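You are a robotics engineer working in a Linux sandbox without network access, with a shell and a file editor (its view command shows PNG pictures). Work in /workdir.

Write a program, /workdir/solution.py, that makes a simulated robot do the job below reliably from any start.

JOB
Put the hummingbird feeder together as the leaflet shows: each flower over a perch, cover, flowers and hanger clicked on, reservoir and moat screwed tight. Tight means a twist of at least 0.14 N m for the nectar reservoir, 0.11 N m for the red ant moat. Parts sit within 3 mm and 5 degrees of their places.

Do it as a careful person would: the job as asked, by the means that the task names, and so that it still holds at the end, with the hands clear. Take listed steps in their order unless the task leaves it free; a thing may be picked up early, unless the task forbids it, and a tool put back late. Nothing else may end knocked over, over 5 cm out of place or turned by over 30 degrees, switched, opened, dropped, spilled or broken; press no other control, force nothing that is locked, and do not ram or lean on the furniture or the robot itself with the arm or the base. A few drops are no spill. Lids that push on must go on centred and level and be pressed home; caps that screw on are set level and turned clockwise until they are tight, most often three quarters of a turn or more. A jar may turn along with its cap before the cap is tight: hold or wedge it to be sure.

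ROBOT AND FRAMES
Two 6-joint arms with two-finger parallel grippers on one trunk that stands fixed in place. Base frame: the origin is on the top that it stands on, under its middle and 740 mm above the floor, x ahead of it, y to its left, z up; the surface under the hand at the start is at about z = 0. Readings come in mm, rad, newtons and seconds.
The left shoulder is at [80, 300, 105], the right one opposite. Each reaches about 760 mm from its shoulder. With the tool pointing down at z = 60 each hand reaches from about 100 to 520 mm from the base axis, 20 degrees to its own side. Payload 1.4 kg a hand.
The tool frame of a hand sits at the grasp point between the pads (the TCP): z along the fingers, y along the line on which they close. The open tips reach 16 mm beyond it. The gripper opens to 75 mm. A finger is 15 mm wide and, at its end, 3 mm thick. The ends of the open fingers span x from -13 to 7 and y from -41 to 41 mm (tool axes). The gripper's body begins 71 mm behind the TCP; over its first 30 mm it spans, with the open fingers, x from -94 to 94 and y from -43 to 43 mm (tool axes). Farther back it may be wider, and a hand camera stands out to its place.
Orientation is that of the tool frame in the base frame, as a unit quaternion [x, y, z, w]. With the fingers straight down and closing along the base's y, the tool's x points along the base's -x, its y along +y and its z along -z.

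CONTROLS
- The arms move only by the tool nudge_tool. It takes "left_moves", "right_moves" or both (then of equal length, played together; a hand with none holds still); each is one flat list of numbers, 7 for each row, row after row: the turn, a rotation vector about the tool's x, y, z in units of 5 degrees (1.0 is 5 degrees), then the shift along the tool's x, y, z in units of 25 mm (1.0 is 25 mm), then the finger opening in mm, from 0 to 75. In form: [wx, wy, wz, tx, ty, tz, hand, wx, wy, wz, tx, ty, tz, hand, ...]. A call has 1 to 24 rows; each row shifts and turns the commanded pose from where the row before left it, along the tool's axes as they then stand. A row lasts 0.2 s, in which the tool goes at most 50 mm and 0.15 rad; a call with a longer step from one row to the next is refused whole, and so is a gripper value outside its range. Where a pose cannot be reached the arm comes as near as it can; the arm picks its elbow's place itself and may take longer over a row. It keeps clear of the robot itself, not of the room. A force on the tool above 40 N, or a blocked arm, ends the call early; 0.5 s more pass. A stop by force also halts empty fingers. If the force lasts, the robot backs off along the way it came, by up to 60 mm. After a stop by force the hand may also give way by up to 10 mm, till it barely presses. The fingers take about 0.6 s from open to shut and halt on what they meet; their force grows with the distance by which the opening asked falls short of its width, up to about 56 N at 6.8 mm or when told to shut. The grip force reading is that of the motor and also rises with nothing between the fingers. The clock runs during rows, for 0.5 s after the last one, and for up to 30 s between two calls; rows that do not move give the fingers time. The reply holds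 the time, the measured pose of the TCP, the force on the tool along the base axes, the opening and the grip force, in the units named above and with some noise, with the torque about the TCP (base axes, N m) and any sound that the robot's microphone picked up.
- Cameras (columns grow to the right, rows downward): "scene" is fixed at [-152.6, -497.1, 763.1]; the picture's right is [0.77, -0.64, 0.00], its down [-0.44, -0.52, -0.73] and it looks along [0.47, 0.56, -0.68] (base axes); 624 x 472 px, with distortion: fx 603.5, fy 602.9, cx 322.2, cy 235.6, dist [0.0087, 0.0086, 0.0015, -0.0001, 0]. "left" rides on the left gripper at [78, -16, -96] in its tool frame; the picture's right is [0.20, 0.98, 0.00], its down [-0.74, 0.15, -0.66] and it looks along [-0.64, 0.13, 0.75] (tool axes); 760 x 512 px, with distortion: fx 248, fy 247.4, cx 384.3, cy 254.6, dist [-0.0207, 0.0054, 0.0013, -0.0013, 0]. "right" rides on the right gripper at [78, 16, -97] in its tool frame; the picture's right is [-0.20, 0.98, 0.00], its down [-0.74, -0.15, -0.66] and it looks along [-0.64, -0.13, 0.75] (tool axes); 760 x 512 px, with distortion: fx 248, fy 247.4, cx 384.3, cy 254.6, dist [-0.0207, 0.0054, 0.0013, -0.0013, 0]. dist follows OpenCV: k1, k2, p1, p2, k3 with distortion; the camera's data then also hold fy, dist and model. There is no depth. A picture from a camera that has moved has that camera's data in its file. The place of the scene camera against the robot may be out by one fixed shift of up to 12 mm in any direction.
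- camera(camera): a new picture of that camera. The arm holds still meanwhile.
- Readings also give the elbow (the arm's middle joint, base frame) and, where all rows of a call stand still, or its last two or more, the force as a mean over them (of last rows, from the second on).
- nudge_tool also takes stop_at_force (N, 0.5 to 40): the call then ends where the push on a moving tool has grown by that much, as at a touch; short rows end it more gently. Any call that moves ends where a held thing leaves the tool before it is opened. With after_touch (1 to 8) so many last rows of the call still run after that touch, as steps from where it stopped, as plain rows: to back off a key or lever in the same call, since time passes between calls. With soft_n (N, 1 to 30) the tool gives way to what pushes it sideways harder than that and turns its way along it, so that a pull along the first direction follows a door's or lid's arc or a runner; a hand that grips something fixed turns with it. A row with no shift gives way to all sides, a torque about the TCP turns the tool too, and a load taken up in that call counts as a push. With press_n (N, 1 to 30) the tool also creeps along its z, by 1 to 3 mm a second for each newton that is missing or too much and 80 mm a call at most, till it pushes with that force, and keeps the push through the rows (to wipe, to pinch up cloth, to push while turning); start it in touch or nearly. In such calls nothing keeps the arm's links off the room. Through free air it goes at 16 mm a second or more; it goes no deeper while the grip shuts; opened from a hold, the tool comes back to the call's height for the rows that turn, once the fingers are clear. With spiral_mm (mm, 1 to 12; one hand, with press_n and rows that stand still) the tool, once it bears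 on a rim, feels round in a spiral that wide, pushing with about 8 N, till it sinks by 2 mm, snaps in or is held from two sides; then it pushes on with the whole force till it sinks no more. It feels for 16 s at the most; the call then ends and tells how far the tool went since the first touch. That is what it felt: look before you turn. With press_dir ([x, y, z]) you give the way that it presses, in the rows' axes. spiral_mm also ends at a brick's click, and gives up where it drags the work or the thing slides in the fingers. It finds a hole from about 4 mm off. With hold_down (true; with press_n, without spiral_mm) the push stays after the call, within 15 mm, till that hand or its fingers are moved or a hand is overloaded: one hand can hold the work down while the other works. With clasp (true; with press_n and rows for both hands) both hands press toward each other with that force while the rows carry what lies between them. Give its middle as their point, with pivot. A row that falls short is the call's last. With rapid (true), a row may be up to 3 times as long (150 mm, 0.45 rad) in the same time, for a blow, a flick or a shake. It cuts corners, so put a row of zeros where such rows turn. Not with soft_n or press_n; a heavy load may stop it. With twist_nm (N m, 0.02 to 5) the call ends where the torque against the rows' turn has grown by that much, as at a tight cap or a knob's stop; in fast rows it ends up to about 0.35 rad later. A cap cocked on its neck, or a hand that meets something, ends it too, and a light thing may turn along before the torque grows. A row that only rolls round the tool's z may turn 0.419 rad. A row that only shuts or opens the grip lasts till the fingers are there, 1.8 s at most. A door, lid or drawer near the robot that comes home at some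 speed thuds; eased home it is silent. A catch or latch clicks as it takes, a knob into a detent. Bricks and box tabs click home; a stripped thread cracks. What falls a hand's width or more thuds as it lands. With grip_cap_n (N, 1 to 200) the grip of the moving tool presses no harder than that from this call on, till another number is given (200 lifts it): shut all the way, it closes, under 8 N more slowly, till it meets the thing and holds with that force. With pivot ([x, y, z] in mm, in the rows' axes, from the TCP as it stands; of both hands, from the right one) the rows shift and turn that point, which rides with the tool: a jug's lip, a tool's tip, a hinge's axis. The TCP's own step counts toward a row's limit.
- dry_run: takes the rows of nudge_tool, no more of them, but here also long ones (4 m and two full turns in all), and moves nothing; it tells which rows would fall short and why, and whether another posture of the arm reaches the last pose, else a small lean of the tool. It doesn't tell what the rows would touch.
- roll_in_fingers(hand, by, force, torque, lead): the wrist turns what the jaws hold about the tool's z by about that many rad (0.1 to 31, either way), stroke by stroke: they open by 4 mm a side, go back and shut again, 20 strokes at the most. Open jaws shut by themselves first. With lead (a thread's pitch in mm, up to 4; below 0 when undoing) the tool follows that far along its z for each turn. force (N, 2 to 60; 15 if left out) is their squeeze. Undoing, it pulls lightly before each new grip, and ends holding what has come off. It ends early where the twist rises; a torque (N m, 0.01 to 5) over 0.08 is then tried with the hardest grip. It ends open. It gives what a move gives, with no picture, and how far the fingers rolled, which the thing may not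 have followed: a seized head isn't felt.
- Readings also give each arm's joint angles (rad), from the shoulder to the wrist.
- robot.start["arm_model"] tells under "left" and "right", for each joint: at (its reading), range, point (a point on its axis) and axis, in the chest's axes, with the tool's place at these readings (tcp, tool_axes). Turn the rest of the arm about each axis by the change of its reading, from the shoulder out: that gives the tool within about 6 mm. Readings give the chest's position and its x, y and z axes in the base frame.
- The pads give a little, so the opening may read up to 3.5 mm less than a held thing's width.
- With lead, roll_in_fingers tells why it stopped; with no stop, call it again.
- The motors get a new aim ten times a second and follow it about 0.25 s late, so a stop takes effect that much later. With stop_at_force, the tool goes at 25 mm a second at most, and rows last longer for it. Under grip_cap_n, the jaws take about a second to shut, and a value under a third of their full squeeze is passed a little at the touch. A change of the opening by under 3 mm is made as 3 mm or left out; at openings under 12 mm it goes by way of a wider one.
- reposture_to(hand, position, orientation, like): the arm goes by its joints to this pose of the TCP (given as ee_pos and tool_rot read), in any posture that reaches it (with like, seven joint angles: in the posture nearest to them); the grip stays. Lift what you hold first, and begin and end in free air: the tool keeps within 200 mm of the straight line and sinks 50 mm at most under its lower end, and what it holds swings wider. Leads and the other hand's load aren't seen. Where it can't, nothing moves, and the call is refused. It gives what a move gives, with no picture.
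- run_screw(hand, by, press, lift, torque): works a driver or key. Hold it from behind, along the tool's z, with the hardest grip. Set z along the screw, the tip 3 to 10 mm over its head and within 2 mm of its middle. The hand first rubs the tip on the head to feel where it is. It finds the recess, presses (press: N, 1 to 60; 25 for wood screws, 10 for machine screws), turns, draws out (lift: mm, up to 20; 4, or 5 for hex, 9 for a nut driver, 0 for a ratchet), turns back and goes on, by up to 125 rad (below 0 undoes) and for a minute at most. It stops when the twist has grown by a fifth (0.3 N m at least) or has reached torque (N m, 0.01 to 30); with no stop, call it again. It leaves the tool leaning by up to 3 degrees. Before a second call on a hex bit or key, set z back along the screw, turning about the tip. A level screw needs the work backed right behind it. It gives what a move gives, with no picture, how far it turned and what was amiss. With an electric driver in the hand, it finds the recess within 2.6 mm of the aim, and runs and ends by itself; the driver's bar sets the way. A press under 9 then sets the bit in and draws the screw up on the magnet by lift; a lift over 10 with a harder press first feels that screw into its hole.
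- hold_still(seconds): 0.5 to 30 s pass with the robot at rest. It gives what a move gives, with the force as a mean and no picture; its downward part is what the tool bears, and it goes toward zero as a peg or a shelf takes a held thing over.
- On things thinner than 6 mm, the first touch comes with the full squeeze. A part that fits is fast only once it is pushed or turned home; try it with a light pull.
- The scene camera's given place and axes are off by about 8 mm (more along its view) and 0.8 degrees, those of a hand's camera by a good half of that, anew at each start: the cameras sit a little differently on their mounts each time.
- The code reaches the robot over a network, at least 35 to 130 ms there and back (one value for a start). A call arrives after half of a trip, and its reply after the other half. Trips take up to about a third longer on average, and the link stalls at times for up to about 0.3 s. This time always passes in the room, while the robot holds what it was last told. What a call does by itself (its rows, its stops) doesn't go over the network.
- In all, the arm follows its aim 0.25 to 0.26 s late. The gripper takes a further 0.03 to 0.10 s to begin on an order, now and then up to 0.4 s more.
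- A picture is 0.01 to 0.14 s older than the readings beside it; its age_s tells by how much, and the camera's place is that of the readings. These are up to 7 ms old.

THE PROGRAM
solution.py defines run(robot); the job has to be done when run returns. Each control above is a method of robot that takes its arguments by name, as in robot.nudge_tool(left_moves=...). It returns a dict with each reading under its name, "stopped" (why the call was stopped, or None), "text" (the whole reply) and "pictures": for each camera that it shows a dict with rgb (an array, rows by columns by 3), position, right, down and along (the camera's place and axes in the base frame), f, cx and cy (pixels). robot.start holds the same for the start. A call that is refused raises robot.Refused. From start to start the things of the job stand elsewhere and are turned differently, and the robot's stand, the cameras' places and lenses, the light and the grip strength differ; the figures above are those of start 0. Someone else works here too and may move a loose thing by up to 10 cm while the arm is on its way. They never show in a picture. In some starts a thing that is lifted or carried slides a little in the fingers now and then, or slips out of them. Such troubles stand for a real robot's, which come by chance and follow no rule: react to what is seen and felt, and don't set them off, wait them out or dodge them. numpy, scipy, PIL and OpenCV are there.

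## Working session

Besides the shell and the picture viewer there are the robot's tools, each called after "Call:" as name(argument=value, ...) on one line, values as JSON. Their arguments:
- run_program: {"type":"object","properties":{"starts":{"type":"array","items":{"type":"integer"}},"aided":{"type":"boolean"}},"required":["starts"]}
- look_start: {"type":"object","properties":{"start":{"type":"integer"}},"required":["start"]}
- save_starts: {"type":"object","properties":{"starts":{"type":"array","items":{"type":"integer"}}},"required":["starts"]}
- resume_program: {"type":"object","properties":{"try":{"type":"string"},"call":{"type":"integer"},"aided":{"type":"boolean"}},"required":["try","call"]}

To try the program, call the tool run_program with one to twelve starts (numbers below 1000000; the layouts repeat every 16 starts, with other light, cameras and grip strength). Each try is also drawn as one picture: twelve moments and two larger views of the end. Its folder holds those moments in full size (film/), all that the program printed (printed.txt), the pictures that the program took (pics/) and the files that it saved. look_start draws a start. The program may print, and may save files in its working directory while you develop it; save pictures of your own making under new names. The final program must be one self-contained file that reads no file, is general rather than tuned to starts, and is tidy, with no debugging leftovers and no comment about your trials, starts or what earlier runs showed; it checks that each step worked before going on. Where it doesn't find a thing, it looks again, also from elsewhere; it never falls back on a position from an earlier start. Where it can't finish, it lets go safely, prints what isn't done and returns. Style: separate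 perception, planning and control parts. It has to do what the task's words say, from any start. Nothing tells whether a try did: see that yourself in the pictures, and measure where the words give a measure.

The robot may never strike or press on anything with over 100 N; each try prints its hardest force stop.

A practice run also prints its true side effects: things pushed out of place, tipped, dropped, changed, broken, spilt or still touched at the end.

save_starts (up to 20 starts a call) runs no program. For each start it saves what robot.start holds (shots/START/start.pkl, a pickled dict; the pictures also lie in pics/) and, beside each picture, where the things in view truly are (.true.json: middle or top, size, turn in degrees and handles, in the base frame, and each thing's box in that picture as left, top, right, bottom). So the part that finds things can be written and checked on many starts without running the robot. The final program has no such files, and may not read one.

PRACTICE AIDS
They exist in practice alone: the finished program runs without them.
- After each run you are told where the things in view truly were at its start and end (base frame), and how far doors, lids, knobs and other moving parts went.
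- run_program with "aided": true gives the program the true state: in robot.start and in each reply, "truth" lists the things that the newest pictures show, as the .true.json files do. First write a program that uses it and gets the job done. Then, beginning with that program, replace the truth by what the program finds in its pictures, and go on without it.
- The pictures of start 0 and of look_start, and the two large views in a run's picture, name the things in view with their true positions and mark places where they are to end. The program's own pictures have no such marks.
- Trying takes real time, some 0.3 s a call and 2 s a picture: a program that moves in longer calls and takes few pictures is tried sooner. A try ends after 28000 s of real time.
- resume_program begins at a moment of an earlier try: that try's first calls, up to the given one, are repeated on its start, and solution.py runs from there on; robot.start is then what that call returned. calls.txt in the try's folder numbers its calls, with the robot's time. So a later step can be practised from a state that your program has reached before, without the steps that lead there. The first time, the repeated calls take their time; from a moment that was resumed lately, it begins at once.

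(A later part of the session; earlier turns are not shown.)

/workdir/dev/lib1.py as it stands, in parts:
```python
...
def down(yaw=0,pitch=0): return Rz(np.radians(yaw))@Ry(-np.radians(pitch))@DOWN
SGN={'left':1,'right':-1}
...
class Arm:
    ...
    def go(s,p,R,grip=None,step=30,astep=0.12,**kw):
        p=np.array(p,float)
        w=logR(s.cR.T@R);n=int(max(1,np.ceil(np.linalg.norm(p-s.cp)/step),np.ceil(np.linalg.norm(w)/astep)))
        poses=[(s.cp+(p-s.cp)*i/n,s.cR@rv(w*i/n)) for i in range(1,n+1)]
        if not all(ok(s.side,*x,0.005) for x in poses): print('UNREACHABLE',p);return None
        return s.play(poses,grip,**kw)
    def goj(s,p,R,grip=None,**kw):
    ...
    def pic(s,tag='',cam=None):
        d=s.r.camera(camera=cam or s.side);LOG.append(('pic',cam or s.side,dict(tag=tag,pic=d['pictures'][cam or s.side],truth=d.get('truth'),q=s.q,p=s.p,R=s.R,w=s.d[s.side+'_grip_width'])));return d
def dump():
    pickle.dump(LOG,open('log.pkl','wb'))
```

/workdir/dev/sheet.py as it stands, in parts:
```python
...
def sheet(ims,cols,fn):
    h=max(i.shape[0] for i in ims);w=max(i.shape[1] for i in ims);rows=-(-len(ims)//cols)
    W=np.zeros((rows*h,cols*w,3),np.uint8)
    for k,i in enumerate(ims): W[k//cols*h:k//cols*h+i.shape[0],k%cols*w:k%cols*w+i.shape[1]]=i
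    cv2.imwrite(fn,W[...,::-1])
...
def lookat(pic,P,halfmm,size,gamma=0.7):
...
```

View /tmp/a.png

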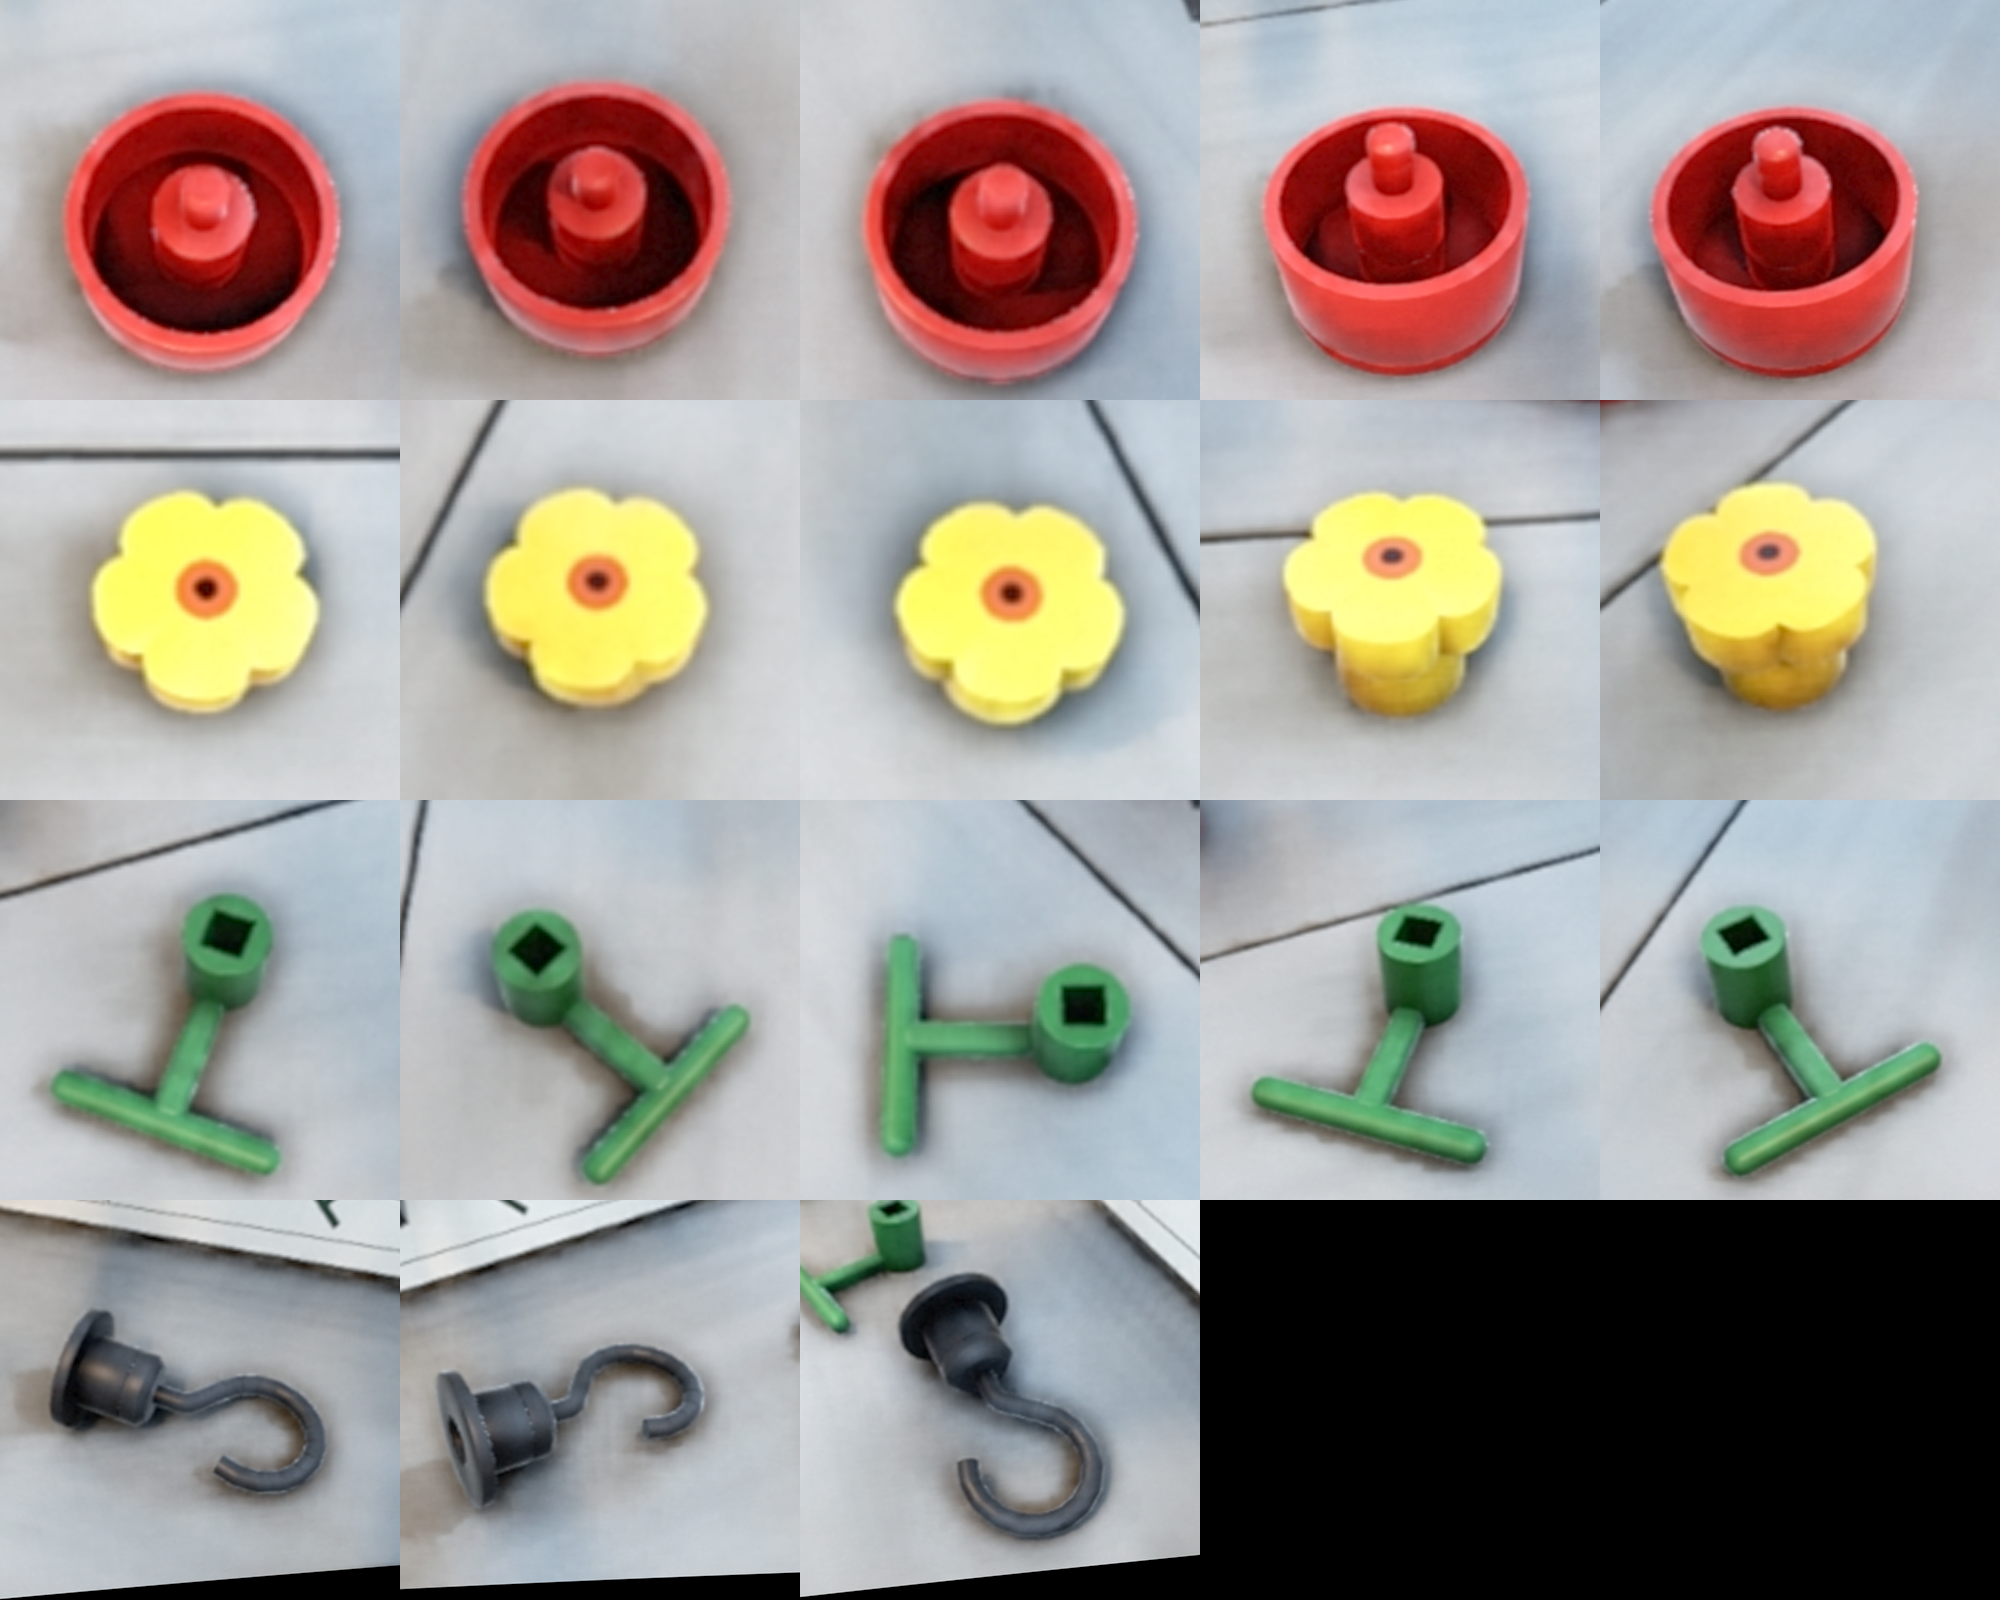

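View /tmp/b.png

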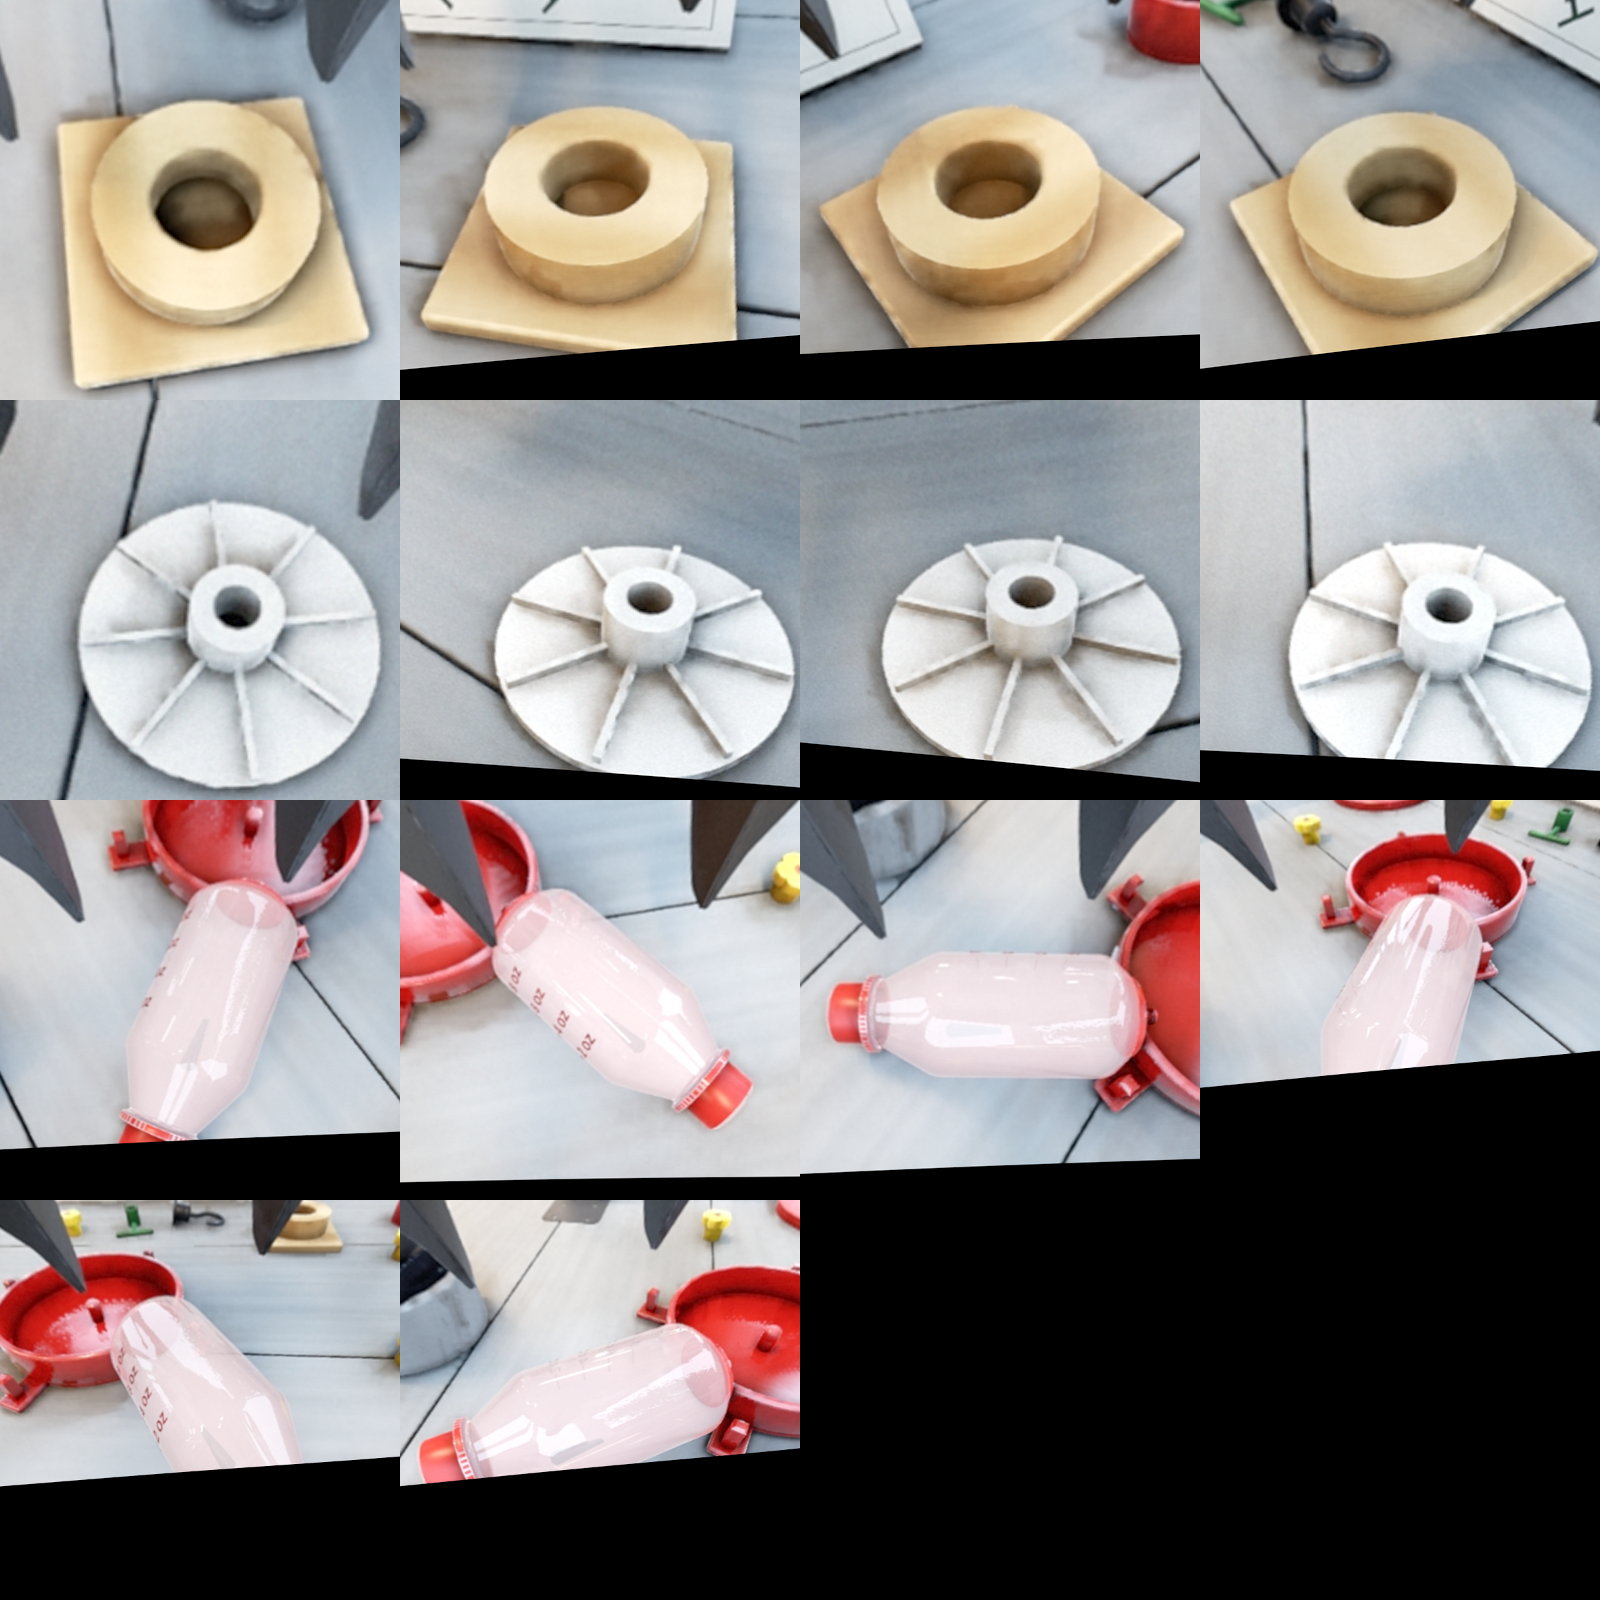

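View /tmp/c.png

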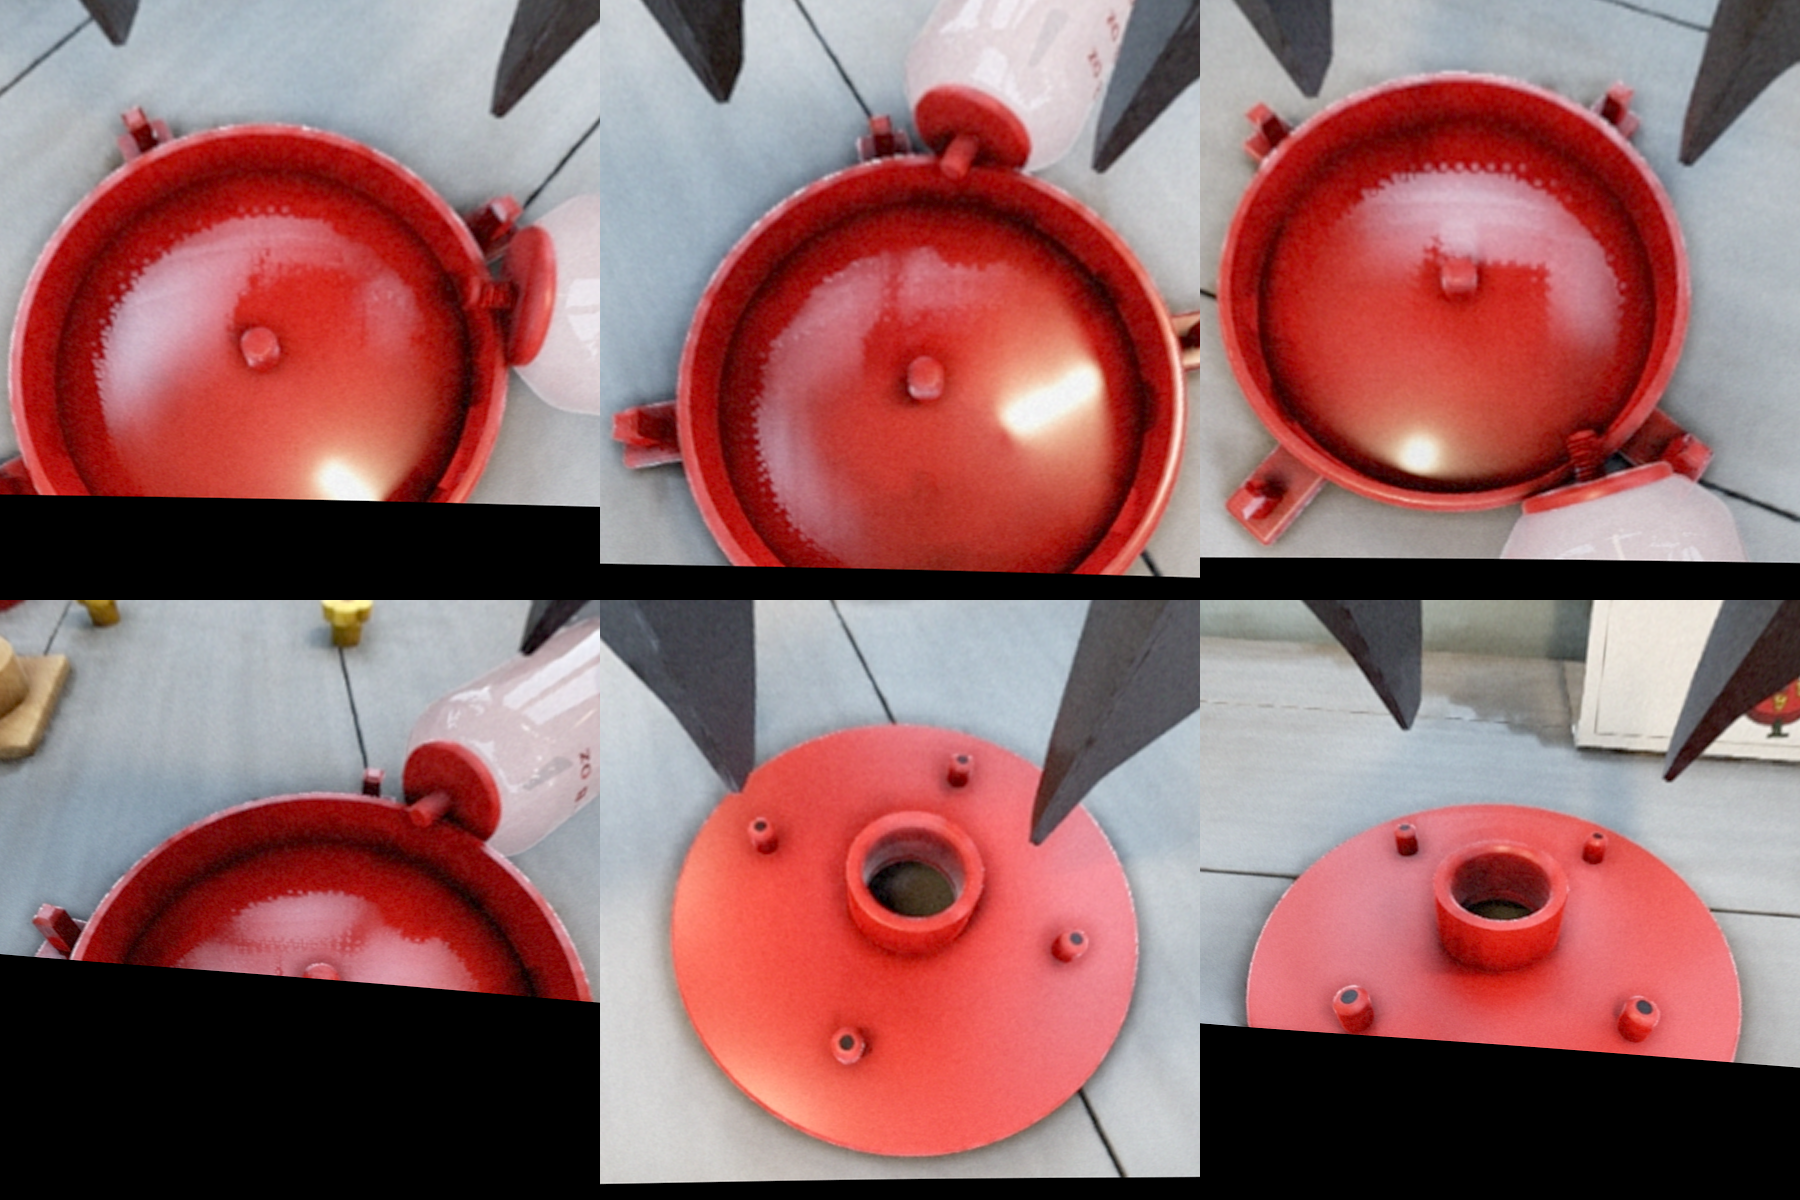

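```bash
cd /workdir; cat > solution.py <<'E'
import sys;sys.path.insert(0,'/workdir/dev')
from lib1 import *
def run(robot):
    A={s:Arm(robot,s) for s in SGN};L=A['left'];R=A['right']
    for w in (75,60,45,30,15,0):
        L.go(L.cp,L.cR,grip=w);L.pic('fing');R.go(R.cp,R.cR,grip=w);R.pic('fing')
    # right hand posed, left camera looks at it
    R.goj([300,-110,150],down(0),grip=75)
    L.goj([330,150,260],down(-75,50),grip=75);L.pic('side');
    L.goj([300,100,250],down(-85,55),grip=75);L.pic('side');
    R.goj([300,-110,150],down(90),grip=75);L.pic('side')
    R.goj([300,-110,150],down(90),grip=0);L.pic('side')
    R.goj([300,-110,150],down(-70),grip=75);L.pic('side')
    L.goj([300,100,170],down(-85,75),grip=75);L.pic('side')
    R.goj([300,-110,150],down(0),grip=75);L.pic('side')
    R.goj([300,-110,150],down(0),grip=0);L.pic('side')
    R.goj([300,-110,150],down(90),grip=75);L.pic('side')
    L.goj([300,250,170],down(-60,50),grip=75);
    L.goj([400,297,130],down(0));
    # leaflet close-ups
    R.goj([330,-200,250],down(10,45))
    for y,z in((-130,270),(-40,270),(-130,200),(-40,200)):
        R.goj([545 if z>250 else 510,y,z],down(20,55));R.pic('leaf')
    R.goj([330,-250,250],down(10,45))
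    L.goj([330,200,250],down(-10,45))
    for y,z in((170,270),(80,270),(170,200),(80,200)):
        L.goj([545 if z>250 else 510,y,z],down(-20,55));L.pic('leaf')
    dump()
E
```

```text
(no output)
```

Call:
run_program(starts=[0], aided=true)

```text
start 0: the program ran to its end; ended at 61 s after 64 calls; force stops 0; side effects: none; picture: runs/005_start0/film.png
truly, at the start (base frame, mm): feeder basin middle [250.0, 21.0, 13.0], turned -64.0 degrees; white baffle ring middle [422.0, 457.0, 9.0], turned -120.0 degrees; green perch middle [169.0, 316.0, 10.0], turned 160.0 degrees; green perch middle [328.0, 389.0, 10.0], turned 97.0 degrees; green perch middle [349.0, -336.0, 10.0], turned 141.0 degrees; green perch middle [431.0, 35.0, 10.0], turned -166.0 degrees; feeder cover middle [364.0, 266.0, 15.0], turned -87.0 degrees; yellow flower port middle [219.0, 187.0, 11.0], turned -86.0 degrees; yellow flower port middle [216.0, -201.0, 11.0], turned -122.0 degrees; yellow flower port middle [419.0, 105.0, 11.0], turned -137.0 degrees; yellow flower port middle [360.0, -244.0, 11.0], turned -26.0 degrees; nectar reservoir middle [155.0, -69.0, 29.0], turned -58.0 degrees; red ant moat middle [445.0, -286.0, 20.0], turned -120.0 degrees; hanger middle [447.0, -42.0, 8.0], turned 2.0 degrees; drying block middle [410.0, -150.0, 13.0], turned -90.0 degrees; leaflet middle [614.0, 20.0, 133.0], turned -90.0 degrees
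truly, at the end (base frame, mm): feeder basin middle [250.0, 21.0, 13.0], turned -64.0 degrees; white baffle ring middle [422.0, 457.0, 9.0], turned -120.0 degrees; green perch middle [169.0, 316.0, 10.0], turned 160.0 degrees; green perch middle [328.0, 389.0, 10.0], turned 97.0 degrees; green perch middle [349.0, -336.0, 10.0], turned 141.0 degrees; green perch middle [431.0, 35.0, 10.0], turned -166.0 degrees; feeder cover middle [364.0, 266.0, 15.0], turned -87.0 degrees; yellow flower port middle [219.0, 187.0, 11.0], turned -86.0 degrees; yellow flower port middle [216.0, -201.0, 11.0], turned -122.0 degrees; yellow flower port middle [419.0, 105.0, 11.0], turned -137.0 degrees; yellow flower port middle [360.0, -244.0, 11.0], turned -26.0 degrees; nectar reservoir middle [155.0, -69.0, 29.0], turned -58.0 degrees; red ant moat middle [445.0, -286.0, 20.0], turned -120.0 degrees; hanger middle [447.0, -42.0, 8.0], turned 2.0 degrees; leaflet middle [614.0, 20.0, 133.0], turned -90.0 degrees; drying block middle [410.0, -150.0, 13.0], turned -90.0 degrees
2  0.27 -0.39  1.61] F [1.7, 0.2, 0.4] w 75.0 0.0
   ! {'left_mean force': [1.63, 0.07, 1.44], 'right_mean force': [1.85, 1.97, 1.04]}
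right cmd [ 300. -110.  150.] err [-1.9  0.2 -0.3] dq [ 0.01  0.03  0.01  0.16 -0.39  0.52] F [2.0, 1.9, 1.1] w 0.0 43.3
right cmd [ 300. -110.  150.] err [-2.8 -0.8 -1. ] dq [-0.04  0.12  0.22  0.09 -0.22 -2.03] F [1.8, 0.6, 1.5] w 75.0 0.1
left cmd [300. 100. 170.] err [-1.6  1.9 -9.3] dq [-0.44  0.7  -0.31  2.86 -2.31  0.1 ] F [1.8, 0.9, 0.5] w 75.0 0.1
right cmd [ 300. -110.  150.] err [0.5 3.3 0.8] dq [ 0.02  0.01 -0.2  -0.14 -0.27  2.14] F [-2.1, -1.1, -1.4] w 75.0 0.1
   ! {'left_mean force': [1.61, 0.3, 0.65], 'right_mean force': [-2.54, -1.35, -1.71]}
right cmd [ 300. -110.  150.] err [0.  2.  1.3] dq [ 0.02  0.24 -0.48  0.27 -0.27  0.54] F [-2.1, -2.2, -1.6] w 0.0 39.2
right cmd [ 300. -110.  150.] err [-2.2 -0.6 -1. ] dq [-0.16  0.03  0.18  0.1  -0.39  1.61] F [2.7, 1.6, 1.5] w 75.0 0.0
left cmd [300. 250. 170.] err [ 6.8 -1.4  2. ] dq [ 0.35  0.54  0.13 -1.91  1.49 -0.34] F [-0.9, -0.2, -1.5] w 75.0 0.1
left cmd [400. 297. 130.] err [ 2.8 -3.   0.1] dq [-0.07 -0.3   0.32 -0.92  1.42  1.25] F [-3.0, -0.7, -1.5] w 75.0 0.1
right cmd [ 330. -200.  250.] err [-5.2 -0.5 -3.5] dq [ 0.12 -0.22  0.36  1.07 -0.64 -1.11] F [0.9, 0.9, 0.7] w 75.0 0.0
right cmd [ 545. -130.  270.] err [-5.2 -0.1 -5. ] dq [ 0.47 -0.5   1.05  0.67  1.13  1.02] F [-2.1, -0.6, -2.6] w 75.0 0.0
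right cmd [545. -40. 270.] err [-1.2  4.8  1.7] dq [ 0.34 -0.43  0.77 -1.09 -0.69 -0.42] F [1.1, -1.1, 1.1] w 75.0 0.1
right cmd [ 510. -130.  200.] err [-4.5 -2.1 -7.9] dq [ 0.18  0.47 -0.24  2.03  0.93  0.86] F [1.8, 1.2, 1.2] w 75.0 0.0
right cmd [510. -40. 200.] err [2.1 4.  1.9] dq [-0.11  0.03  0.1  -1.24 -1.38 -0.9 ] F [-2.7, -1.5, -1.5] w 75.0 0.0
right cmd [ 330. -250.  250.] err [9.2 0.3 2.9] dq [ 0.05  1.05 -0.53 -1.62  0.71  0.7 ] F [0.6, 0.3, 1.9] w 75.0 0.0
left cmd [330. 200. 250.] err [-6.5 -0.5 -0.2] dq [ 0.11  0.07 -0.84  2.27  1.32  0.59] F [-0.1, -0.2, 2.4] w 75.0 0.1
left cmd [545. 170. 270.] err [-5.2  2.7 -3.5] dq [-0.1  -0.45  0.52  1.15 -0.96 -0.76] F [-3.1, 0.3, -2.0] w 75.0 0.0
left cmd [545.  80. 270.] err [ 1.3 -3.2  2.1] dq [ 0.17 -0.06  0.24 -1.03  1.33  0.79] F [-3.0, -0.2, -2.7] w 75.0 0.0
left cmd [510. 170. 200.] err [-5.3  0.9 -7.8] dq [-0.39  0.23 -0.03  1.83 -1.14 -0.81] F [1.8, -0.3, 1.5] w 75.0 0.0
left cmd [510.  80. 200.] err [-2.6 -3.1  0.5] dq [-0.13 -0.55  0.97 -0.82  1.25  0.75] F [-2.9, 0.9, -1.5] w 75.0 0.1
```

```bash
cd /workdir; cat > /tmp/t.py <<'E'
import sys;sys.path.insert(0,'/workdir/dev')
from sheet import *
P=[e for k,side,e in pickle.load(open('runs/005_start0/log.pkl','rb')) if k=='pic']
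g=lambda im:(255*(im/255.)**0.6).astype(np.uint8)
sheet([lookat(e['pic'],[300,-110,235],125,600,0.55) for e in P if e['tag']=='side'][1:7],3,'/tmp/a.png')
sheet([e['pic']['rgb'][::-1,::-1][130:] for e in P if e['tag']=='leaf'][::2],2,'/tmp/b.png')
sheet([g(e['pic']['rgb'][::-1,::-1][:400,100:660]) for e in P if e['tag']=='fing'][1::2],3,'/tmp/c.png')
print([e['w'] for e in P if e['tag']=='fing'])
E
python3 /tmp/t.py
```

```text
[75.0, 75.0, 59.9, 59.9, 45.1, 45.1, 30.0, 30.0, 15.1, 15.1, 0.0, 0.0]
```

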